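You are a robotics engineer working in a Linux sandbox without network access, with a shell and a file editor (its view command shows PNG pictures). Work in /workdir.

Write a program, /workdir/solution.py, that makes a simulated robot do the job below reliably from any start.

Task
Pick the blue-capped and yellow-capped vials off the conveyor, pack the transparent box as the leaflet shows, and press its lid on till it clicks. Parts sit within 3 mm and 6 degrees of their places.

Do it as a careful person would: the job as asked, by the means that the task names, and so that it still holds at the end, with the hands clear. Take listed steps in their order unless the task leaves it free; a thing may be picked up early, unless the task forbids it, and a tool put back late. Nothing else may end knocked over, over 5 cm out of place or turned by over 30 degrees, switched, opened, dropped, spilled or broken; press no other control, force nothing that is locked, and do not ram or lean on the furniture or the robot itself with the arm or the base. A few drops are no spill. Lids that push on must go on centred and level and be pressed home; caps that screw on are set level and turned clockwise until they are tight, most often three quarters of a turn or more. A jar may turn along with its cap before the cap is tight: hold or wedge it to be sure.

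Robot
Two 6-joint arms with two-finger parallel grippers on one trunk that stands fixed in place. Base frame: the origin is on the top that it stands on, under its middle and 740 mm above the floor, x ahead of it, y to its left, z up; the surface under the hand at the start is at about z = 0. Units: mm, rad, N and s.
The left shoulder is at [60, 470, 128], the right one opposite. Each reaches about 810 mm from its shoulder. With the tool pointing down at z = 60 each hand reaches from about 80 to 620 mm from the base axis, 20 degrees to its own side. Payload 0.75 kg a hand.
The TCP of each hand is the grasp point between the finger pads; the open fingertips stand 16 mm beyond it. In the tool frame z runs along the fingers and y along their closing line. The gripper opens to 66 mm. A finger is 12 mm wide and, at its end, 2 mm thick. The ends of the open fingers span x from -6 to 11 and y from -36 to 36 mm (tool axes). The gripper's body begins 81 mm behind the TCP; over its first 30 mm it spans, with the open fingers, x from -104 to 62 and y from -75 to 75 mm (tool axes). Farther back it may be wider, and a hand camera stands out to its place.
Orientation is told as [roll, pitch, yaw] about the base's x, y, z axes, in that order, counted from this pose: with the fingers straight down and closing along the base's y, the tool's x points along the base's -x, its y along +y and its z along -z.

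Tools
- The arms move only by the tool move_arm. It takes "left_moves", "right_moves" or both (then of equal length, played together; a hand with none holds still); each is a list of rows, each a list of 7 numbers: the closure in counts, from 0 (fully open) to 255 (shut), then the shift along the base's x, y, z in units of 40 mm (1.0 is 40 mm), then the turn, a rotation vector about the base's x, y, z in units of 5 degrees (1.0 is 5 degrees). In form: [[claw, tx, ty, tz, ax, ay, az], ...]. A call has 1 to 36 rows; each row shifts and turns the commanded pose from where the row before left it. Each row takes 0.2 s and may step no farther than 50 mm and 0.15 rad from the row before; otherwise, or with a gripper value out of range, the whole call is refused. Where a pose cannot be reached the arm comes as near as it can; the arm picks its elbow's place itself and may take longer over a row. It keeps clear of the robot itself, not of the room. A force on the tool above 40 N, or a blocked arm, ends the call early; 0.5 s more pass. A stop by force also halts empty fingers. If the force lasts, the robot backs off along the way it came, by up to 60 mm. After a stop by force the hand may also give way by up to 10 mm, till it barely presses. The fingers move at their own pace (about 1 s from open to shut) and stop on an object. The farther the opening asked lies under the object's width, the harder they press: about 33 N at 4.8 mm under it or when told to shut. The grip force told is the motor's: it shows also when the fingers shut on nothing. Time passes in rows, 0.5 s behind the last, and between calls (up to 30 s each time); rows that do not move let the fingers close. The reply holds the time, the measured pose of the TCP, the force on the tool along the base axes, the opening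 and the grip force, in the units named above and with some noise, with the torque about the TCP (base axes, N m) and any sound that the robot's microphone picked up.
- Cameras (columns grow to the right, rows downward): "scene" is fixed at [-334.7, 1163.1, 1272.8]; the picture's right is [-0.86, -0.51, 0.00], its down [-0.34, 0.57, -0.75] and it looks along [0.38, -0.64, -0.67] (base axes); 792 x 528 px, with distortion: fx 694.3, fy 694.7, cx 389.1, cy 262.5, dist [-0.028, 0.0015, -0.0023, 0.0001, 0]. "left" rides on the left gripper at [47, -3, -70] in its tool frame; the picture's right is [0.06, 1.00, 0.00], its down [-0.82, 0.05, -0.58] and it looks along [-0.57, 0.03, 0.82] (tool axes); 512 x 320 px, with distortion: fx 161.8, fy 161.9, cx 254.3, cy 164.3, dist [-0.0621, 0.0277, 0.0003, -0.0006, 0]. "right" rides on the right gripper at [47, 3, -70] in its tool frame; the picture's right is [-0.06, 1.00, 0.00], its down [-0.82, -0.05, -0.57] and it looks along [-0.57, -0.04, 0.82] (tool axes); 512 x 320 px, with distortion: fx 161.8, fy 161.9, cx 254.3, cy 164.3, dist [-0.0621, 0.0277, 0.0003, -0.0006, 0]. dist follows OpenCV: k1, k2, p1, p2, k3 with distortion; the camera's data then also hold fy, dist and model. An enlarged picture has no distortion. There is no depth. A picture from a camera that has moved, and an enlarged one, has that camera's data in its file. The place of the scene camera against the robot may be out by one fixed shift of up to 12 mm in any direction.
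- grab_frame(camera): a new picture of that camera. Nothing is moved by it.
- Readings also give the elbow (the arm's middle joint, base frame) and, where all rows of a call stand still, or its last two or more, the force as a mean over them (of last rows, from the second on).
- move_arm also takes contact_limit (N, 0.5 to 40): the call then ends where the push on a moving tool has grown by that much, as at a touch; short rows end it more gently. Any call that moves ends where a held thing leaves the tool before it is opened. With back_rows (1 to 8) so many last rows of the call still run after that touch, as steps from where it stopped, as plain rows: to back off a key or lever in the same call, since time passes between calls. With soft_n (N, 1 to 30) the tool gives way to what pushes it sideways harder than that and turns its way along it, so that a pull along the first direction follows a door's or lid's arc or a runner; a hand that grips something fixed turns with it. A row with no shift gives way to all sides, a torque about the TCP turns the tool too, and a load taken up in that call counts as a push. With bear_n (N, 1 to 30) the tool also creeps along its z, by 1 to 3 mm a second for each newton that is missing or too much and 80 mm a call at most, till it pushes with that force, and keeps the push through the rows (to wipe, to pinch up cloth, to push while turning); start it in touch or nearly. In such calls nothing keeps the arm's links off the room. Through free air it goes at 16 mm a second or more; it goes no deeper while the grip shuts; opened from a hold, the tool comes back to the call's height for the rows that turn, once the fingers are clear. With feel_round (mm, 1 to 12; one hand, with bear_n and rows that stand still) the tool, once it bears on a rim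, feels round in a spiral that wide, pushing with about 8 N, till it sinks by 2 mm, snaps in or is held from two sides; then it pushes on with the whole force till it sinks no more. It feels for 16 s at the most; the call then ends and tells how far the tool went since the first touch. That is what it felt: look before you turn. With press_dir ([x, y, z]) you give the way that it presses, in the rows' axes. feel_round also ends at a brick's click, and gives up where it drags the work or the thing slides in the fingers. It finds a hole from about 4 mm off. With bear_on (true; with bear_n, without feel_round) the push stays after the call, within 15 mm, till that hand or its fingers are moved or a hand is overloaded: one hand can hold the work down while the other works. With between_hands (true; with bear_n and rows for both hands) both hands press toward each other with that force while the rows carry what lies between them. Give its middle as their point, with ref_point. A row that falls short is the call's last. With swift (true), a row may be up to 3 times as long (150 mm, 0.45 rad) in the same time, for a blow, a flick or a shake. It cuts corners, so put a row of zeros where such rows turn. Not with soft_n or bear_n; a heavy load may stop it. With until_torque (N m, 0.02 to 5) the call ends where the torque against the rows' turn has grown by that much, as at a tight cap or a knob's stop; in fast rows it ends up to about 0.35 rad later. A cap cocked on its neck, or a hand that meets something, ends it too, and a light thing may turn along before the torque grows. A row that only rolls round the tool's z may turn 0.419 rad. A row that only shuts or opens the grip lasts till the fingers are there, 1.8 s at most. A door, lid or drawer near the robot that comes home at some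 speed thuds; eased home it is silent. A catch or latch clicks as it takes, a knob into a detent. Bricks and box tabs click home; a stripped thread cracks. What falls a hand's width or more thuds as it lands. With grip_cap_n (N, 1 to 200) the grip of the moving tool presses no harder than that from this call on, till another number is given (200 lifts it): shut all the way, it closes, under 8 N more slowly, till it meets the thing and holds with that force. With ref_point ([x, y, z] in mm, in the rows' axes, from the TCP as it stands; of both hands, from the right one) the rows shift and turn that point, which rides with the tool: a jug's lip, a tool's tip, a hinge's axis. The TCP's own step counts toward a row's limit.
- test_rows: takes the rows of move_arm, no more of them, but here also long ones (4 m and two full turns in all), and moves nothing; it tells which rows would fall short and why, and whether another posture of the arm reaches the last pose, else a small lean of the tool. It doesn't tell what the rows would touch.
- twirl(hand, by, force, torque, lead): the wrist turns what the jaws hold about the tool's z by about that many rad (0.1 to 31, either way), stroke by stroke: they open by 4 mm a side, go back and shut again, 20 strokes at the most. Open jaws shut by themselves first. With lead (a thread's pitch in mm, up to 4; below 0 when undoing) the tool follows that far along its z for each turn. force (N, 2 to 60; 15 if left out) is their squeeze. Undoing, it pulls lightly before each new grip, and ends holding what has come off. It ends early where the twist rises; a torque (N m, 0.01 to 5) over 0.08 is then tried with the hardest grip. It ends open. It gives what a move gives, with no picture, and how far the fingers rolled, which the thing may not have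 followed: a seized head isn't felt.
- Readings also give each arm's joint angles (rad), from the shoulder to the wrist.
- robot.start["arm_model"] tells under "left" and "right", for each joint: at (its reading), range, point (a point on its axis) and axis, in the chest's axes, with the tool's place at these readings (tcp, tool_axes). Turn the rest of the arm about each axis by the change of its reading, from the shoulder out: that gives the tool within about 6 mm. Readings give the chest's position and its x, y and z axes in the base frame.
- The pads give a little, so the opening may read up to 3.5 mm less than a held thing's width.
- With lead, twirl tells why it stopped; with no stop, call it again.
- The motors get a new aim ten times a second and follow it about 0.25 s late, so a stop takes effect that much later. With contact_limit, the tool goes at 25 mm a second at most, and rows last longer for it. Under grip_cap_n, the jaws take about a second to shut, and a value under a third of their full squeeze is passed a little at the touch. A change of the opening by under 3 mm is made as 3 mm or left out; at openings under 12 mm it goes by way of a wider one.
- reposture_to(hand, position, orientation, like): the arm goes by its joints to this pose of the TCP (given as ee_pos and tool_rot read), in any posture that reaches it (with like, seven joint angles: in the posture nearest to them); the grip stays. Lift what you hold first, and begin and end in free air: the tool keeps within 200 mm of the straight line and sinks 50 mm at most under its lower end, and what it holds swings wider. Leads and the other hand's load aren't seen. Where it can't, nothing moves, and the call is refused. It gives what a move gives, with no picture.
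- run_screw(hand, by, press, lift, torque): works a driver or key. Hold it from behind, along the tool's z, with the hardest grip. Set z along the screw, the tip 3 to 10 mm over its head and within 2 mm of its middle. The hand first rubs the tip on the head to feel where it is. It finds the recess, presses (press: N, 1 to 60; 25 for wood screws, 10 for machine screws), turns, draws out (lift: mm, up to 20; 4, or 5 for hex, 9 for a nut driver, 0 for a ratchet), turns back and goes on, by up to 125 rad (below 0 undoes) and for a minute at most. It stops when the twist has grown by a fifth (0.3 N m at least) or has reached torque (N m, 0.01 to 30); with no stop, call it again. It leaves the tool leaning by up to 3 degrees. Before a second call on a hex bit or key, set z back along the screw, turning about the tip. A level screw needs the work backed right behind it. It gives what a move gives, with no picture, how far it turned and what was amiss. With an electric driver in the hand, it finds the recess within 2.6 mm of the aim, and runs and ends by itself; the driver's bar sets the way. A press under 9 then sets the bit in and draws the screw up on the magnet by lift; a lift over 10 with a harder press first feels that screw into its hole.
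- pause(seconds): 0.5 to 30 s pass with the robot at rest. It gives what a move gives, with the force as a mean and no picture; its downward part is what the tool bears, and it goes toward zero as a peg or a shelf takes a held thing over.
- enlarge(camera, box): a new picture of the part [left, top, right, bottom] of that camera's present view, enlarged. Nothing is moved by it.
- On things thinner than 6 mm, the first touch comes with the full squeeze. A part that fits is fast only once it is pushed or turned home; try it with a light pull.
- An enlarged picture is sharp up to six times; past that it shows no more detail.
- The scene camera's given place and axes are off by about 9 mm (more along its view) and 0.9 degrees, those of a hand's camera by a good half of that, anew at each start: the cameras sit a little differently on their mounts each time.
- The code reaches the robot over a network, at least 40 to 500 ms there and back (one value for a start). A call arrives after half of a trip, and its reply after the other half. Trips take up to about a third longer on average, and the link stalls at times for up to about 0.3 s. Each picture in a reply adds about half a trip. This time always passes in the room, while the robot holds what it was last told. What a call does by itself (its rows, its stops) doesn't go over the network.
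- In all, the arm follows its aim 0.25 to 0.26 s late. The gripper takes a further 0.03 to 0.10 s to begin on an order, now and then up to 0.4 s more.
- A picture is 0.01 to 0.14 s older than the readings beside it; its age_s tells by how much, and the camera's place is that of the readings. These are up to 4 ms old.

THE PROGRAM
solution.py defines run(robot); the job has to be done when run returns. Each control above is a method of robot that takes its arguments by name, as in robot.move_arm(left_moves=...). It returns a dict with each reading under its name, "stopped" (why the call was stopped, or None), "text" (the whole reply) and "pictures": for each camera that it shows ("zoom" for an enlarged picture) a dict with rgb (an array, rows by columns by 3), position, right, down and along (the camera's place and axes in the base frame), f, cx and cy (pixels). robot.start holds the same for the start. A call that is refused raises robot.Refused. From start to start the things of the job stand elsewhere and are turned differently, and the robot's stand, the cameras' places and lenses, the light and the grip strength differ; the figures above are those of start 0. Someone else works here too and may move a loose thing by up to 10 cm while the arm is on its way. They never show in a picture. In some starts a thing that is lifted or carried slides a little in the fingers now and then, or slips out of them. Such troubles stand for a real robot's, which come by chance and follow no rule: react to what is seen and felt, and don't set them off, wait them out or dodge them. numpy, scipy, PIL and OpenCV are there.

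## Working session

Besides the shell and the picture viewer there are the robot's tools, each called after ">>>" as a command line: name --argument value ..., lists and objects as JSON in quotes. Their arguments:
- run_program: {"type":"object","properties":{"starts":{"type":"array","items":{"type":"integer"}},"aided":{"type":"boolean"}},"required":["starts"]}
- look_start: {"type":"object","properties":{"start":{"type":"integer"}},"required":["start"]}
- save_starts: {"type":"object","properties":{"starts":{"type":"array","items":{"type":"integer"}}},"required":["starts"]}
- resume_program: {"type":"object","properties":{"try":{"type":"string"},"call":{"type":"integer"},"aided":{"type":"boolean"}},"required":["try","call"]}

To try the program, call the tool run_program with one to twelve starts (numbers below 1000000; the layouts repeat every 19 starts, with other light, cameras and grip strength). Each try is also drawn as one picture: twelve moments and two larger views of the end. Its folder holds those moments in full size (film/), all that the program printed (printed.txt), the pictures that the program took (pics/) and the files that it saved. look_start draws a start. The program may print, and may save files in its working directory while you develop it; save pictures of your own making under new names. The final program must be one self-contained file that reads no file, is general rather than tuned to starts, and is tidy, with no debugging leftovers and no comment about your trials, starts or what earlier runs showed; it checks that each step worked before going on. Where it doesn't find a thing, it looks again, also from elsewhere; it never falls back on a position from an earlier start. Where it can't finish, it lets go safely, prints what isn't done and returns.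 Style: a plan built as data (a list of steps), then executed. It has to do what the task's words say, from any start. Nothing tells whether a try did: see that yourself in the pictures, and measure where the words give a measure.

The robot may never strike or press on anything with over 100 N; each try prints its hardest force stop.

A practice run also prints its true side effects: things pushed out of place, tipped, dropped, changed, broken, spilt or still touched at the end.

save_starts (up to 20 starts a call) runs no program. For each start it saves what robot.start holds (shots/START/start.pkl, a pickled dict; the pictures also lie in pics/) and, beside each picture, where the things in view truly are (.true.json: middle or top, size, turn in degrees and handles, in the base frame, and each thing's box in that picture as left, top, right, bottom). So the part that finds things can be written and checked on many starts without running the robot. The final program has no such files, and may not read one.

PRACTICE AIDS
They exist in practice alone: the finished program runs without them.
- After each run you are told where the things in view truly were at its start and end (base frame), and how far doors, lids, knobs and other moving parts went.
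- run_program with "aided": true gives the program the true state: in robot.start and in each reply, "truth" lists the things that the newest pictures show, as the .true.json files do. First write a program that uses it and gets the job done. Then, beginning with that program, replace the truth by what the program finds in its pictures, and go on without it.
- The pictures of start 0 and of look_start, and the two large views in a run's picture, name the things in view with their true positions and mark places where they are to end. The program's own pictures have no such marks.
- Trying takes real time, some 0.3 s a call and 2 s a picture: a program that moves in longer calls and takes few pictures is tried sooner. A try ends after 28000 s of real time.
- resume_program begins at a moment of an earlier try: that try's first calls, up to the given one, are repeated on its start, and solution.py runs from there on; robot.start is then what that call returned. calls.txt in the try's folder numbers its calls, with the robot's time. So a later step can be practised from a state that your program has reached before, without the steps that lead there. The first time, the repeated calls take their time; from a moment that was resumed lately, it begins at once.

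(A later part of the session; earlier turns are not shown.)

```bash
cd /workdir && ls && wc -l src/*.py && cat src/00_head.py src/10_geometry.py src/20_arm.py
```

```text
cal18.py
dev
devlib.py
explib.py
geo.py
mk.sh
mkres.py
old
pics
plot.py
pv.py
rp.py
runs
shape.py
shots
solution.py
src
st.py
start0
t1.py
t10.py
t11.py
t12.py
t13.py
t2.py
t3.py
t4.py
t5.py
t6.py
t7.py
t8.py
t9.py
tmp
tools_common.py
view.py
   23 src/00_head.py
   72 src/10_geometry.py
  222 src/20_arm.py
  217 src/30_vision.py
  197 src/40_parts.py
  248 src/50_bench.py
  138 src/60_hands.py
  127 src/70_job.py
   32 src/90_plan.py
 1276 total
"""Packs the sample vial box: insert, yellow vials, blue vials, desiccant, lid.

The arms' readings are off by several degrees, so each arm first calibrates itself on the
white insert and goes on refining that with every later look.  Each part is measured just
before it is gripped, again in the fingers over its place, and once more after release.
Lengths are in mm and angles in rad; poses are 4 x 4 matrices in the base frame.
"""
from collections import namedtuple
from dataclasses import dataclass

import cv2
import numpy as np
from scipy.ndimage import map_coordinates
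from scipy.optimize import least_squares, linear_sum_assignment
from scipy.spatial.transform import Rotation

DEG = np.pi / 180
X, Y, Z = np.eye(3)


class Trouble(Exception):
    """A step did not work out."""


# ---------------------------------------------------------------- geometry

def turn(vector):
    return cv2.Rodrigues(np.array(vector, float))[0]


def frame(position=(0, 0, 0), rotation=np.eye(3)):
    pose = np.eye(4)
    pose[:3, :3], pose[:3, 3] = rotation, position
    return pose


def flat(x, y, z, yaw=0.0):
    return frame((x, y, z), turn(Z * yaw))


def twist(vector):
    return frame(vector[:3], turn(vector[3:]))


def untwist(pose):
    return np.concatenate([pose[..., :3, 3], Rotation.from_matrix(pose[..., :3, :3]).as_rotvec()], -1)


def inv(pose):
    return np.linalg.inv(pose)


def carry(pose, points):
    return np.asarray(points, float) @ np.swapaxes(pose[..., :3, :3], -1, -2) + (
        pose[..., None, :3, 3] if pose.ndim > 2 else pose[:3, 3])


def shifted(pose, shift):
    return frame(shift) @ pose


def gap(start, goal):
    """Shift and rotation vector, in base axes, that lead from one pose to the other."""
    rotation = goal[..., :3, :3] @ np.swapaxes(start[..., :3, :3], -1, -2)
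    return np.concatenate([goal[..., :3, 3] - start[..., :3, 3], Rotation.from_matrix(rotation).as_rotvec()], -1)


def wrap(angle, period=2 * np.pi):
    return (angle + period / 2) % period - period / 2


def heading(pose):
    return np.arctan2(pose[1, 0], pose[0, 0])


def tilt(pose):
    return np.arccos(np.clip(pose[2, 2], -1, 1))


def norm(vector):
    return np.linalg.norm(vector, axis=-1)


def spokes(angles):
    angles = np.asarray(angles, float)
    return np.stack([np.cos(angles), np.sin(angles), np.zeros_like(angles)], -1)


DOWN = np.diag([-1.0, 1.0, -1.0])


def attitude(yaw, lean=0.0, roll=0.0):
    """Tool axes: fingers down, their tips swung by lean towards the direction yaw."""
    return turn(Z * yaw) @ turn(-Y * lean) @ turn(X * roll) @ DOWN


# ---------------------------------------------------------------- arms

JOINTS = [0, 1, 3, 4, 5, 6]
PLAY = np.array([0.12, 0.75, 0.4, 0.1, 0.15, 0.1]) * DEG     # how far friction lets each joint trail
WRIST = np.array([0.0, 0.0, -200.0])                         # in the tool frame
FULL_OPENING = 66.0
TIP = 16.0                                                   # the fingertips lie this far beyond the TCP
PINCH = frame((2.5, 0.0, TIP - 7))                           # amid the part of the pads that grips
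# Spread of an arm's unknowns: joint offsets, camera mount, give under gravity, footing on the bench.
SPREAD = np.r_[np.full(6, 2 * DEG), 4, 4, 7, np.full(3, 0.6 * DEG), np.full(4, 0.3 * DEG / 300),
               2, 2, 2, 0.5 * DEG, 0.5 * DEG]


def finger_span(z):
    """A finger's lowest and highest tool x, and its thickness, at tool z."""
    back = np.clip(TIP - z, 0, None)
    return -2 - 0.42 * back, 9.5 + 0.24 * back, np.minimum(2 + 0.36 * back, 24)


def camera_pose(picture):
    axes = np.array([picture['right'], picture['down'], picture['along']]).T
    return frame(picture['position'], Rotation.from_matrix(axes).as_matrix())


class Arm:
    """One arm: its calibrated kinematics and moves that allow for the joints' friction."""

    def __init__(self, robot, side):
        self.robot, self.side = robot, side
        start, model = robot.start, robot.start['arm_model'][side]
        chest = frame(start['chest position'])
        points = carry(chest, np.array(model['point'])[JOINTS])
        axes = np.array(model['axis'])[JOINTS]
        self.screws = np.zeros((6, 4, 4))
        for screw, point, axis in zip(self.screws, points, axes / norm(axes)[:, None]):
            screw[:3, :3] = np.cross(np.eye(3), axis)
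            screw[:3, 3] = np.cross(point, axis)
        self.rest = np.array(model['at'])[JOINTS]
        self.limits = np.array(model['range'])[JOINTS]
        self.limits[[2, 4], 0] = 0.12           # neither the elbow nor the wrist is to be straightened
        self.rest_tool = chest @ frame(model['tcp'], Rotation.from_matrix(np.array(model['tool_axes']).T).as_matrix())
        self.shoulder = points[1]
        self.sign = np.sign(self.shoulder[1])
        self.errors = np.zeros(len(SPREAD))
        self.lead = np.zeros(6)                 # how far each joint's aim lies ahead of the joint
        self.claw = 0.0
        self.calibrated = False
        self.load = None                        # the thing in the fingers, with its pose in the tool frame
        self.read(start)
        self.wide = View(start['pictures'][side])
        self.mount = frame((47.25, -2.8 * self.sign, -70.0), (inv(self.reading) @ self.wide.told)[:3, :3])
        self.drift = (self.reading @ self.mount - self.wide.told)[:3, 3]     # the pictures' places are all off by this

    def forward(self, angles):
        pose = np.eye(4)
        for screw, angle in zip(self.screws, np.moveaxis(angles - self.rest, -1, 0)):
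            angle = np.asarray(angle)[..., None, None]
            pose = pose @ (np.eye(4) + np.sin(angle) * screw + (1 - np.cos(angle)) * (screw @ screw))
        return pose @ self.rest_tool

    def levers(self, angles):
        """How much the hand rises per radian of the four joints that bear its weight."""
        nudged = self.forward(angles[..., None, :] + np.vstack([np.zeros(6), np.eye(6)[1:5] * 1e-4]))
        heights = nudged[..., 2, 3] + nudged[..., 2, 2] * WRIST[2] / 2
        return (heights[..., 1:] - heights[..., :1]) / 1e-4

    def tool_at(self, angles, errors=None, levers=None):
        """Where the tool truly is when the motors read these angles."""
        errors = self.errors if errors is None else errors
        true = angles + errors[:6]
        true[..., 1:5] -= errors[12:16] * (self.levers(angles) if levers is None else levers)
        foot = self.shoulder * [1, 1, 0]
        return frame(foot + errors[16:19], turn([*errors[19:21], 0])) @ frame(-foot) @ self.forward(true)

    def lens(self, errors=None):
        """The camera's pose in the tool frame."""
        return self.mount @ twist((self.errors if errors is None else errors)[6:12])

    @property
    def tool(self):
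        return self.tool_at(self.angles)

    @staticmethod
    def rates(model, angles):
        """A model's pose at these angles and its Jacobian."""
        poses = model(angles + np.vstack([np.zeros(6), np.eye(6) * 1e-5]))
        return poses[0], gap(poses[:1], poses[1:]).T / 1e-5

    def solve(self, model, goal, angles, rounds=6):
        scale = np.r_[1, 1, 1, 200, 200, 200][:, None]
        for _ in range(rounds):
            pose, rates = self.rates(model, angles)
            rates, miss = rates * scale, gap(pose, goal) * scale[:, 0]
            if norm(miss) < 1e-3:
                break
            angles = angles + np.linalg.solve(rates.T @ rates + 20 * np.eye(6), rates.T @ miss)
        return angles

    def blend(self, angles, pose):
        """The joint angles that best agree with noisy readings of themselves and of the tool's pose."""
        model, rates = self.rates(self.forward, angles)
        weights = 1 / np.repeat([0.12, 0.05 * DEG], 3)
        rates = rates * weights[:, None]
        return angles + np.linalg.solve(rates.T @ rates + np.eye(6) / (0.04 * DEG) ** 2, rates.T @ (gap(model, pose) * weights))

    def read(self, reply):
        key = self.side + '_'
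        rotation = Rotation.from_euler('xyz', reply[key + 'tool_rot']).as_matrix() @ DOWN
        self.reading = frame(reply[key + 'ee_pos'], rotation)
        self.angles = self.blend(np.array(reply[key + 'joint angles'])[JOINTS], self.reading)
        self.width = reply[key + 'gripper_width']
        self.force = np.array(reply[key + 'ft_force'])
        self.text = reply['text']

    def bearing(self, point):
        return np.arctan2(point[1] - self.shoulder[1], point[0] - self.shoulder[0])

    def route(self, start, goal, pace):
        """Poses from start to goal on an arc round the shoulder that does not wind up the wrist."""
        def polar(pose):
            offset, bearing = pose[:3, 3] - self.shoulder, self.bearing(pose[:3, 3])
            yaw = np.arctan2(-pose[0, 1], pose[1, 1])
            lean = untwist(frame(rotation=turn(-Z * yaw) @ pose[:3, :3] @ DOWN))[3:]
            return np.r_[bearing, norm(offset[:2]), offset[2], wrap(yaw - bearing), lean]

        def poses(count):
            return np.array([frame(self.shoulder + radius * spokes(bearing) + height * Z,
                                   turn(Z * (bearing + yaw)) @ turn(lean) @ DOWN)
                             for bearing, radius, height, yaw, *lean in np.linspace(*ends, count + 1)])

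        ends = polar(start), polar(goal)
        coarse = poses(8)
        steps = gap(coarse[:-1], coarse[1:])
        longest = max(norm(steps[:, :3]).max() / pace, norm(steps[:, 3:]).max() / min(0.12, pace / 100))
        return poses(max(1, int(np.ceil(8 * longest))))

    def send(self, steps, **options):
        """Plays steps (shift and rotation vector each); returns why the arm stopped, or None."""
        rows = [[self.claw, *map(float, step[:3] / 40), *map(float, step[3:] / (5 * DEG))] for step in steps]
        for first in range(0, len(rows), 36):
            reply = self.robot.move_arm(**{self.side + '_moves': rows[first:first + 36]}, **options)
            self.read(reply)
            if reply['stopped']:
                return reply['stopped']
        return None

    def follow(self, trail, touching=False):
        """Takes the joints through these angles, aiming each past them by its play."""
        aims, lead, resting = [self.angles + self.lead], np.clip(self.lead, -PLAY, PLAY), self.angles
        for angles in trail:
            moving = np.abs(angles - resting) > 0.02 * DEG
            lead = np.where(moving, np.sign(angles - resting) * PLAY, lead)
            if len(aims) == 1:
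                aims.append(resting + lead)
            aims.append(angles + lead)
            resting = np.where(moving, angles, resting)
        poses, before, steps = self.forward(np.array(aims)), self.angles, []
        for step in gap(poses[:-1], poses[1:]):
            count = int(max(norm(step[:3]) / 48, norm(step[3:]) / 0.145)) + 1
            steps += [step / count] * count
        stopped = self.send([*steps, np.zeros(6)])
        if stopped:
            self.lead = np.zeros(6)
            raise Trouble(f'the {self.side} arm was {stopped.split(";")[0]}')
        self.lead = aims[-1] - self.angles
        if not touching:
            self.lead = np.where(np.abs(self.angles - before) > 0.3 * DEG, lead, np.clip(self.lead, -PLAY, PLAY))

    def trail(self, goals, pace):
        """The joint angles on the way through these true poses, or None if the arm cannot take it."""
        trail, start = [self.angles], self.tool
        for goal in goals:
            for pose in self.route(start, goal, pace)[1:]:
                angles = self.solve(self.tool_at, pose, trail[-1], 4)
                beyond = np.abs(angles - self.limits.mean(1)) - np.ptp(self.limits, axis=1) / 2 + 0.02
                if (beyond > 0).any() or np.abs(angles - trail[-1]).max() > 0.6:
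                    return None
                trail.append(angles)
            trail.append(trail[-1])
            start = goal
        return trail[1:-1]

    def move(self, *goals, pace=36.0, touching=False):
        trail = self.trail(goals, pace)
        if trail is None:
            raise Trouble(f'the {self.side} arm cannot reach there')
        self.follow(trail, touching)

    def nudge(self, goal, point, pace=4.0, touching=False):
        """A small exact move of a point of the tool.  The shoulder has too much play to turn
        back by a little, so the tool tilts slightly instead."""
        pose, rates = self.rates(lambda angles: self.tool_at(angles) @ frame(point), self.angles)
        miss = gap(pose, goal @ frame(point))
        step = np.linalg.solve(rates, miss)
        if step[1] * self.lead[1] < 0.5 * abs(step[1]) * PLAY[1] and abs(step[1]) < 0.5 * DEG:
            weights = np.array([10, 10, 2, 2 / DEG, 2 / DEG, 10 / DEG])
            others = [0, 2, 3, 4, 5]
            step = np.zeros(6)
            step[others] = np.linalg.lstsq(rates[:, others] * weights[:, None], miss * weights, rcond=None)[0]
        count = int(max(norm(miss[:3]) / pace, norm(miss[3:]) / (2 * DEG))) + 1
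        self.follow(self.angles + np.linspace(0, 1, count + 1)[1:, None] * step, touching)

    def set_opening(self, width):
        """Sets the opening that the next move will ask for."""
        self.claw = float(np.clip(255 * (1 - width / FULL_OPENING), 0, 255))

    def grip(self, width):
        """Opens or shuts the fingers and waits till they rest."""
        self.set_opening(width)
        for _ in range(4):
            before = self.width
            self.send(np.zeros((3, 6)))
            if abs(self.width - width) < 0.6 or abs(self.width - before) < 0.3:
                break


def astride(height, yaw, lean):
    """The tool pose astride an upright axis at the origin, with the fingertips down to this height."""
    axes = attitude(yaw, lean)
    corners = np.array([[x, 0, TIP] for x in finger_span(TIP)[:2]]) - PINCH[:3, 3]
    return frame(Z * (height - (corners @ axes[2]).min()), axes) @ inv(PINCH)
```

```bash
cd /workdir && cat src/30_vision.py src/40_parts.py
```

```text
# ---------------------------------------------------------------- vision

CLEAR_VIEW = np.array([-np.sin(7 * DEG), 0, np.cos(7 * DEG)])    # tool axes: amid what the fingers leave free

# Points on a thing's edges: the edge's direction, the direction in which the picture's layer
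# falls off, the layer (see View.layer) and, for thin bright lines rather than steps, their width.
Edges = namedtuple('Edges', 'points along falling layer width')
Fit = namedtuple('Fit', 'pose covariance share count')
Post = namedtuple('Post', 'pose radius height')


class View:
    """A picture and the camera that took it."""

    def __init__(self, picture, arm=None):
        self.rgb = np.asarray(picture['rgb'], np.float32)
        self.focal = np.array([picture['f'], picture.get('fy', picture['f'])])
        self.centre = np.array([picture['cx'], picture['cy']])
        self.dist = picture.get('dist', np.zeros(5))
        self.told, self.arm, self.layers = camera_pose(picture), arm, {}
        if arm:
            self.angles = arm.solve(arm.forward, shifted(self.told, arm.drift) @ inv(arm.mount), arm.angles)
            self.opening = arm.width

    @property
    def pose(self):
        return self.arm.tool_at(self.angles) @ self.arm.lens() if self.arm else self.told

    def pixels(self, points):
        """Pixels of points given in the camera's frame."""
        depth = np.maximum(points[..., 2], 1e-3)
        x, y = np.clip(points[..., 0] / depth, -3, 3), np.clip(points[..., 1] / depth, -3, 3)
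        k1, k2, p1, p2, k3 = self.dist
        r2 = x * x + y * y
        radial = 1 + r2 * (k1 + r2 * (k2 + r2 * k3))
        return self.centre + self.focal * np.stack([x * radial + 2 * p1 * x * y + p2 * (r2 + 2 * x * x),
                                                    y * radial + 2 * p2 * x * y + p1 * (r2 + 2 * y * y)], -1)

    def shows(self, points, margin=2.5):
        """Which of these points (camera frame) are in the picture and not behind the fingers."""
        pixels = self.pixels(points)
        shown = (points[..., 2] > 20) & np.all((pixels > 3) & (pixels < np.array(self.rgb.shape[1::-1]) - 4), -1)
        if self.arm and margin is not None:
            lens = self.arm.lens()
            rays = points @ lens[:3, :3].T
            for z in np.linspace(-45, TIP + margin, 12):
                part = (z - lens[2, 3]) / np.maximum(rays[..., 2], 1e-3)
                x, y = lens[0, 3] + part * rays[..., 0], lens[1, 3] + part * rays[..., 1]
                shown &= ~((part < 1) & (x < finger_span(z)[1] + margin) & (np.abs(y) > self.opening / 2 - margin))
        return shown

    def layer(self, name):
        if name not in self.layers:
            self.layers[name] = self.make_layer(name)
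        return self.layers[name]

    def make_layer(self, name):
        red, green, blue = cv2.split(cv2.GaussianBlur(self.rgb, (0, 0), 0.6))
        grey = (red + green + blue) / 3
        if name == 'grey':
            return grey
        if name == 'bluer':
            return blue - red
        if name == 'redder':
            return red - blue
        if name in ('lines', 'blue lines'):
            source = grey if name == 'lines' else blue - red
            return np.minimum(cv2.morphologyEx(source, cv2.MORPH_TOPHAT, np.ones((5, 5), np.uint8)), 20) / 20
        tints = {'blue': np.minimum(green - red, blue - green) * 1.5,
                 'yellow': np.minimum(green, red) - blue - np.maximum(red - green, 0),
                 'orange': np.minimum(red - green, 1.5 * (green - blue)) * 1.5 - np.maximum(green - blue, 0) * 0.5,
                 'red': red - green - 1.5 * np.abs(green - blue)}
        return np.clip(tints[name] / (grey + 30) * 2.5 - 0.25, 0, 1)

    def plan(self, name, middle, reach, height, cell):
        """A layer as it would lie on a level plane (rows along y), and where the picture shows it."""
        ticks = np.arange(-round(reach / cell), round(reach / cell) + 1) * cell
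        x, y = np.meshgrid(middle[0] + ticks, middle[1] + ticks)
        points = carry(inv(self.pose), np.stack([x, y, np.full_like(x, height)], -1))
        pixels = self.pixels(points).astype(np.float32)
        return cv2.remap(self.layer(name), pixels, None, cv2.INTER_LINEAR), self.shows(points)


def edges(points, along, falling, layer, width=0.0):
    points = np.reshape(points, (-1, 3))
    return Edges(points, np.broadcast_to(along, points.shape), np.broadcast_to(falling, points.shape),
                 np.full(len(points), layer, 'U8'), np.full(len(points), width))


def joined(*groups):
    return Edges(*(np.concatenate(field) for field in zip(*groups)))


def arc(middle, radius, angles, layer, falling):
    """Part of a level circle; falling is +1 outward, -1 inward, or a direction."""
    out = spokes(angles)
    return edges(middle + radius * out, np.cross(Z, out), out * falling if np.isscalar(falling) else falling, layer)


def rectangle(length, breadth, height, layer, width=0.0, count=36):
    """A level rectangle of these half sizes; the layer falls off outward."""
    run = np.linspace(-0.93, 0.93, count)[:, None]
    return joined(*(edges(out * far * side + along * run * half + Z * height, along, out * side, layer, width)
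                    for out, far, along, half in ((X, length, Y, breadth), (Y, breadth, X, length)) for side in (-1, 1)))


def behind(posts, eye, points):
    """Which points are hidden from the eye by one of these cylinders."""
    hidden = np.zeros(len(points), bool)
    for pose, radius, height in posts:
        start, ends = carry(inv(pose), eye), carry(inv(pose), points)
        rays = ends - start
        fall = np.minimum(rays[:, 2], -1e-6)
        enter, leave = np.clip((height - start[2]) / fall, 0, 1), np.clip(-start[2] / fall, 0, 1)
        part = np.clip(-(rays[:, :2] @ start[:2]) / (norm(rays[:, :2]) ** 2 + 1e-9), enter, leave)
        hidden |= (leave > enter + 1e-4) & (norm(start[:2] + part[:, None] * rays[:, :2]) < radius)
    return hidden


def trace(view, pose, outline, reach):
    """Looks across each edge, within reach pixels; gives the pixels found, their normals, and where it found any."""
    points = carry(pose, outline.points)
    pixels = view.pixels(points)
    along = view.pixels(carry(pose, outline.points + 0.1 * outline.along)) - pixels
    along /= norm(along)[:, None] + 1e-9
    across = along[:, ::-1] * [1, -1]
    across *= np.where(np.sum(across * (view.pixels(carry(pose, outline.points + 0.1 * outline.falling)) - pixels), 1)
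                       < 0, -1, 1)[:, None]
    offsets = np.arange(-reach, reach + 0.01, 0.25)
    span = np.where(outline.width > 0, np.maximum(1.8, outline.width * view.focal[0] / points[:, 2]), 0.75)

    def profile(shift):
        values = np.zeros((len(points), len(offsets)))
        for name in set(outline.layer):
            rows = outline.layer == name
            spots = pixels[rows, None] + (offsets + shift[rows, None])[..., None] * across[rows, None]
            for slide in (-1, 0, 1):
                at = spots + slide * along[rows, None]
                values[rows] += map_coordinates(view.layer(name), [at[..., 1], at[..., 0]], order=1, mode='nearest') / 3
        return values

    inside, outside = profile(-span), profile(span)
    strength = inside - outside
    if outline.width.any():
        middle = (profile(-span / 4) + profile(span / 4)) / 2
        strength = np.where(outline.width[:, None] > 0, middle - np.maximum(inside, outside), strength)
    best = np.argmax(strength * (1 - 0.3 * (offsets / reach) ** 2), 1)
    peak = strength[np.arange(len(best)), best]
    weights = np.clip(strength - 0.6 * peak[:, None], 0, None) * (np.abs(offsets - offsets[best, None]) < 2.1) + 1e-9
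    found = (peak > np.where(outline.width > 0, 3, 6)) & (best > 0) & (best < len(offsets) - 1)
    return pixels + across * (weights @ offsets / weights.sum(1))[:, None], across, found


def reaches(view, pose, distance):
    """How many pixels to search, round by round, for a thing that may be this far from a pose."""
    pixels = distance * view.focal[0] / norm(view.pose[:3, 3] - pose[:3, 3])
    return [max(3, pixels), max(3, 0.55 * pixels), 3, 2, 2]


def fit(view, outline, guess, doubt, searches, pivot=None, posts=(), margin=2.5):
    """Fits a thing's edges to the picture.  outline(eye) gives the edges seen from a point in the
    thing's frame; doubt is the guess's spread as a twist about pivot (the camera if left out)."""
    camera = view.pose
    pivot = np.eye(4) if pivot is None else inv(camera) @ pivot
    local, change = inv(pivot) @ inv(camera) @ guess, np.zeros(6)
    doubt = np.repeat(doubt, 6 // len(doubt)) * np.repeat([1, DEG], 3)
    for reach in searches:
        pose = pivot @ twist(change) @ local
        seen = outline(inv(pose)[:3, 3])
        points = carry(pose, seen.points)
        shown = view.shows(points, margin) & ~behind(posts, camera[:3, 3], carry(camera, points))
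        if shown.sum() < 12:
            return Fit(guess, np.diag(doubt ** 2), 0.0, 0)
        seen = Edges(*(field[shown] for field in seen))
        pixels, across, found = trace(view, pose, seen, reach)
        slack = max(0.35, reach / 7)
        for _ in range(4):
            trials = np.array([pivot @ twist(change + step) @ local for step in np.vstack([np.zeros(6), np.diag(doubt * 1e-3)])])
            misses = np.sum((view.pixels(carry(trials, seen.points)) - pixels) * across, -1)
            rates = (misses[1:] - misses[0]).T * 1e3
            weights = found / (1 + (misses[0] / slack) ** 2) / (3 * slack) ** 2
            information = rates.T @ (rates * weights[:, None]) + np.eye(6)
            change -= doubt * np.linalg.solve(information, rates.T @ (weights * misses[0]) + change / doubt)
    good = found & (np.abs(misses[0]) < 0.8)
    return Fit(camera @ pivot @ twist(change) @ local, np.linalg.inv(information) * np.outer(doubt, doubt),
               good.mean(), int(good.sum()))


def match(layers, middle, cell, yaws, scales=(1.0,), count=3):
    """Slides a pattern over plans; layers are (plan, points, weight).  Gives the best (score, x, y, yaw, scale)."""
    best, which = np.full(layers[0][0].shape, -np.inf), np.zeros(layers[0][0].shape, int)
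    options = [(yaw, scale) for yaw in yaws for scale in scales]
    for index, (yaw, scale) in enumerate(options):
        score = 0
        for plan, points, weight in layers:
            cells = np.round(points @ turn(Z * yaw).T * scale / cell).astype(int)[:, :2]
            half = np.abs(cells).max()
            kernel = np.zeros((2 * half + 1,) * 2, np.float32)
            np.add.at(kernel, (cells[:, 1] + half, cells[:, 0] + half), weight / len(cells))
            score = score + cv2.filter2D(np.float32(plan), -1, kernel, borderType=cv2.BORDER_CONSTANT)
        which[score > best], best = index, np.maximum(best, score)
    rows, columns = np.nonzero(best >= cv2.dilate(np.float32(best), np.ones((int(24 / cell) | 1,) * 2, np.uint8)) - 1e-7)
    half = len(best) // 2
    return [(best[row, column], middle[0] + (column - half) * cell, middle[1] + (row - half) * cell, *options[which[row, column]])
            for row, column in sorted(zip(rows, columns), key=lambda at: -best[at])[:count]]


def patch(length, breadth, step):
    x, y = np.meshgrid(np.arange(-length, length + 0.01, step), np.arange(-breadth, breadth + 0.01, step))
    return np.stack([x.ravel(), y.ravel(), np.zeros(x.size)], -1)


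def ring(inner, outer, step):
    points = patch(np.ceil(outer / step) * step, np.ceil(outer / step) * step, step)
    return points[(norm(points) >= inner) & (norm(points) <= outer)]



# ---------------------------------------------------------------- the parts: their shapes and how they are found

Block = namedtuple('Block', 'pose length breadth radius top')      # an upright prism with rounded corners
ROUND = np.linspace(0, 2 * np.pi, 24, endpoint=False)
BELT = 50.0                                                        # height of the conveyor


def level(pose):
    return flat(*pose[:3, 3], heading(pose))


def pick_out(outline, keep):
    return Edges(*(field[keep] for field in outline))


class Part:
    """A sort of thing.  Its frame lies amid its foot; lengths and breadths are half sizes."""
    yaws = ROUND                # the tool's yaws, from the part's length, at which it can be gripped
    turns = (0.0, np.pi)        # the turns that leave it the same
    doubt = (8, 8, 3, 1, 1, 3)  # how well spot() places it, in mm and degrees
    least = 60                  # so many points of its outline must be found
    lean, zoom = 0.0, 1.0       # the best lean of the tool, and the best enlargement of pictures, at close quarters

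    def locate(self, view, middle, reach, floor=0.0, posts=()):
        """Good fits of such parts round a point, best first."""
        fits = [fit(view, self.outline, guess, self.doubt, reaches(view, guess, 6), guess, posts)
                for guess in self.spot(view, middle, reach, floor)]
        return sorted((found for found in fits if self.trusts(found)), key=lambda found: -found.count)

    def trusts(self, found):
        return found.share > 0.7 and found.count >= self.least

    def turned_like(self, pose, other):
        """Of the poses that look the same as this one, the nearest to the other."""
        return min((pose @ flat(0, 0, 0, turned) for turned in self.turns), key=lambda pose: abs(wrap(heading(pose) - heading(other))))


class Insert(Part):
    name, length, breadth, slab, height = 'insert', 111.45, 66.4, 19.0, 38.0
    width, tips, sink = 30.0, (22.0,), 58.0     # what is gripped, how low the fingertips go, how deep it is seated
    holes = np.array([[along, across, 0.0] for across in (0, -41, 41) for along in (-86, -45, 45, 86)])
    hull = rectangle(length, breadth, 0, '', count=12).points

    def outline(self, eye):
        top = joined(*(arc(hole + Z * self.slab, 12.87, ROUND, 'grey', -1) for hole in self.holes),
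                     rectangle(self.length, self.breadth, self.slab, 'grey'))
        hidden = behind([Post(np.eye(4), self.width / 2 + 1, self.height + 1)], eye, top.points)
        return joined(pick_out(top, ~hidden), arc(Z * self.height, 10.6, ROUND, 'grey', -1))

    def blocks(self, pose):
        return [Block(level(pose), self.length, self.breadth, 0, pose[2, 3] + self.slab),
                Block(level(pose), 0, 0, self.width / 2, pose[2, 3] + self.height)]

    def spot(self, view, middle, reach, floor, yaws=np.arange(0, 180, 6) * DEG):
        """Likely poses: a bright slab with dark holes."""
        plan, shown = view.plan('grey', middle, reach + 130, floor + self.slab, 4.0)
        plan = np.log(np.clip(plan, 60, 255)) * shown
        plan -= cv2.GaussianBlur(plan, (0, 0), 4) / (cv2.GaussianBlur(np.float32(shown), (0, 0), 4) + 1e-3)
        plan = np.clip(plan, -0.15, 0.15) / 0.15 * shown
        slab = patch(108, 64, 4)
        nearest = norm(slab[:, None] - self.holes).min(1)
        layers = [(plan, slab[nearest < 10], -1.0), (plan, slab[(nearest > 15) & (nearest < 24)], 1.0)]
        eye = view.pose[:3, 3]
        return [frame(eye + (np.array([x, y, floor + self.slab]) - eye) / scale - Z * self.slab, turn(Z * yaw))
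                for score, x, y, yaw, scale in match(layers, middle, 4.0, yaws, (0.92, 1.0, 1.08)) if score > 0.35]

    def locate(self, view, middle, reach, floor=0.0, posts=()):
        """As for any part, but it also works with a camera that is not yet calibrated."""
        fits = [fit(view, self.outline, guess, (15, 5), reaches(view, guess, 10), guess, posts)
                for guess in self.spot(view, middle, reach, floor)]
        return sorted((found for found in fits if found.share > 0.85 and found.count > 120 and tilt(found.pose) < 12 * DEG),
                      key=lambda found: -found.count)


class Box(Part):
    name, length, breadth, floor, height = 'box', 116.0, 71.0, 4.0, 62.0
    rim, foot = (114.5, 69.5, 62.0), (112.8, 67.9, 4.4)            # the bright lines along its edges

    def outline(self, eye):
        foot = rectangle(*self.foot, 'grey', 2.5)
        return joined(rectangle(*self.rim, 'grey', 3.0), pick_out(foot, np.sum((eye - foot.points) * foot.falling, 1) < -10))

    def blocks(self, pose):
        return [Block(level(pose) @ frame(out * side * (far - 1.5)), *size, 0, self.height) for side in (-1, 1)
                for out, far, size in ((X, self.length, (1.5, self.breadth)), (Y, self.breadth, (self.length, 1.5)))]

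    def spot(self, view, middle, reach, floor):
        """Likely poses: two bright rectangles, one above the other, between four black corner blocks."""
        rim, foot = (np.multiply(*view.plan('lines', middle, reach + 150, size[2], 3.0)) for size in (self.rim, self.foot))
        grey, shown = view.plan('grey', middle, reach + 150, 8.0, 3.0)
        dark = np.clip(1 - grey / np.median(grey[shown]), -0.1, 0.4) / 0.4 * shown if shown.any() else 0 * grey
        corners = np.vstack([(points + place) * [i, j, 0] for i in (-1, 1) for j in (-1, 1)
                             for points, place in ((patch(3, 12, 3), (124, 62, 0)), (patch(9, 3, 3), (104, 79, 0)))])
        sides = rectangle(124, 79, 0, '').points
        layers = [(rim, rectangle(*self.rim, '').points, 1.0), (foot, rectangle(*self.foot, '').points, 1.0),
                  (foot, patch(100, 55, 5), -1.0), (dark, corners, 0.7),
                  (dark, sides[(np.abs(sides[:, 0]) < 80) | (np.abs(sides[:, 1]) < 35)], -0.7)]
        return [flat(x, y, floor, yaw) for _, x, y, yaw, _ in match(layers, middle, 3.0, np.arange(0, 180, 2) * DEG)]


class Lid(Part):
    name, length, breadth, plate, height = 'lid', 116.0, 71.0, 11.0, 31.0
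    width, tips, sink = 14.0, (14.0,), 8.0
    yaws = ROUND[[0, 12]]
    rim, handle = (114.3, 69.3, 7.8), (27.3, 6.55, 29.7)           # the blue line round it, and its blue bar
    hull = rectangle(length, breadth, 0, '', count=12).points

    def outline(self, eye):
        top, foot = (rectangle(*self.handle[:2], height, 'bluer', count=14) for height in (self.handle[2], self.plate))
        facing = np.sum((eye - top.points) * top.falling, 1) > 0
        return joined(rectangle(*self.rim, 'bluer', 2.5), pick_out(top, ~facing), pick_out(foot, facing))

    def blocks(self, pose):
        return [Block(level(pose), self.length, self.breadth, 0, pose[2, 3] + self.plate),
                Block(level(pose), *self.handle[:2], 0, pose[2, 3] + self.height)]

    def spot(self, view, middle, reach, floor):
        """Likely poses: a blue bar in the middle of a blue rectangle."""
        bar = np.multiply(*view.plan('blue', middle, reach + 140, floor + self.height - 3, 3.0))
        rim = np.multiply(*view.plan('blue lines', middle, reach + 140, floor + self.rim[2], 3.0))
        layers = [(bar, patch(21, 3, 3), 1.0), (bar, ring(45, 60, 3), -2.0),
                  (rim, rectangle(*self.rim, '').points, 1.5), (rim, ring(40, 60, 3), -1.5)]
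        return [flat(x, y, floor, yaw) for score, x, y, yaw, _ in match(layers, middle, 3.0, np.arange(0, 180, 2) * DEG)
                if score > 0.6]


class Round(Part):
    """A small cylinder with a coloured top."""
    turns = ROUND
    doubt = (4, 4, 2, 0.7, 0.7, 0.01)
    least = 30
    lean, zoom = 12 * DEG, 2.0

    def __init__(self, name, colour):
        self.name, self.colour = name, colour
        self.layer = 'bluer' if colour == 'blue' else 'redder'
        self.hull = self.width / 2 * spokes(ROUND[::3])

    def trusts(self, found):
        return found.share > 0.5 and found.count >= self.least

    def sides(self, eye):
        """The angles round the axis that face the eye, those that do not, and the two between them."""
        towards = np.arctan2(eye[1], eye[0])
        half = np.arccos(min(1.0, self.width / 2 / (norm(eye[:2]) + 1e-9)))
        angles = np.linspace(-np.pi, np.pi, 72, endpoint=False)
        return (towards + angles[np.abs(angles) < half - 0.1], towards + angles[np.abs(angles) >= half],
                [towards - half, towards + half] if half > 0 else [])

    def blocks(self, pose):
        return [Block(level(pose), 0, 0, self.width / 2, pose[2, 3] + self.height)]

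    def spot(self, view, middle, reach, floor):
        """Likely places: discs of its colour at the height of its top."""
        plan = np.multiply(*view.plan(self.colour, middle, reach + 25, floor + self.height - 1, 2.0))
        layers = [(plan, ring(0, self.width / 2 - 2.5, 2), 1.0), (plan, ring(16, 20, 2), -0.7)]
        return [flat(x, y, floor) for score, x, y, _, _ in match(layers, middle, 2.0, [0.0], count=12)
                if score > 0.4 and np.abs(np.subtract((x, y), middle[:2])).max() <= reach]


class Vial(Round):
    height, width, tips, sink = 48.0, 24.0, (29.0, 32.0, 35.0), 16.0
    shape = (47.6, 11.05, 43.4, 11.15, 28.0, 22.0, 12.15)

    def outline(self, eye):
        near, far, _ = self.sides(eye)
        p = self.shape
        band = joined(arc(Z * p[4], p[6], near, self.layer, Z), arc(Z * p[5], p[6], near, self.layer, -Z))
        hidden = behind([Post(frame(Z * 39), p[3] + 1.5, 9)], eye, band.points)
        return joined(arc(Z * p[0], p[1], far, self.layer, 1), arc(Z * p[2], p[3], near, self.layer, 1), pick_out(band, ~hidden))


class Canister(Round):
    height, width, tips, sink = 32.0, 19.4, (21.5,), 19.0
    shape = (31.3, 9.4, 0.6, 9.5)

    def outline(self, eye):
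        near, far, between = self.sides(eye)
        p = self.shape
        flanks = [edges(self.width / 2 * out + np.linspace(3, 29, 14)[:, None] * Z, Z, out, self.layer) for out in spokes(between)]
        return joined(arc(Z * p[0], p[1], far, self.layer, 1), arc(Z * p[2], p[3], near, self.layer, 1), *flanks)


INSERT, BOX, LID, DESICCANT = Insert(), Box(), Lid(), Canister('desiccant', 'orange')
YELLOW, BLUE, RED = VIALS = [Vial(f'{colour}-capped vial', colour) for colour in ('yellow', 'blue', 'red')]


@dataclass(eq=False)
class Thing:
    kind: Part
    pose: np.ndarray

    @property
    def place(self):
        return self.pose[:3, 3]
```

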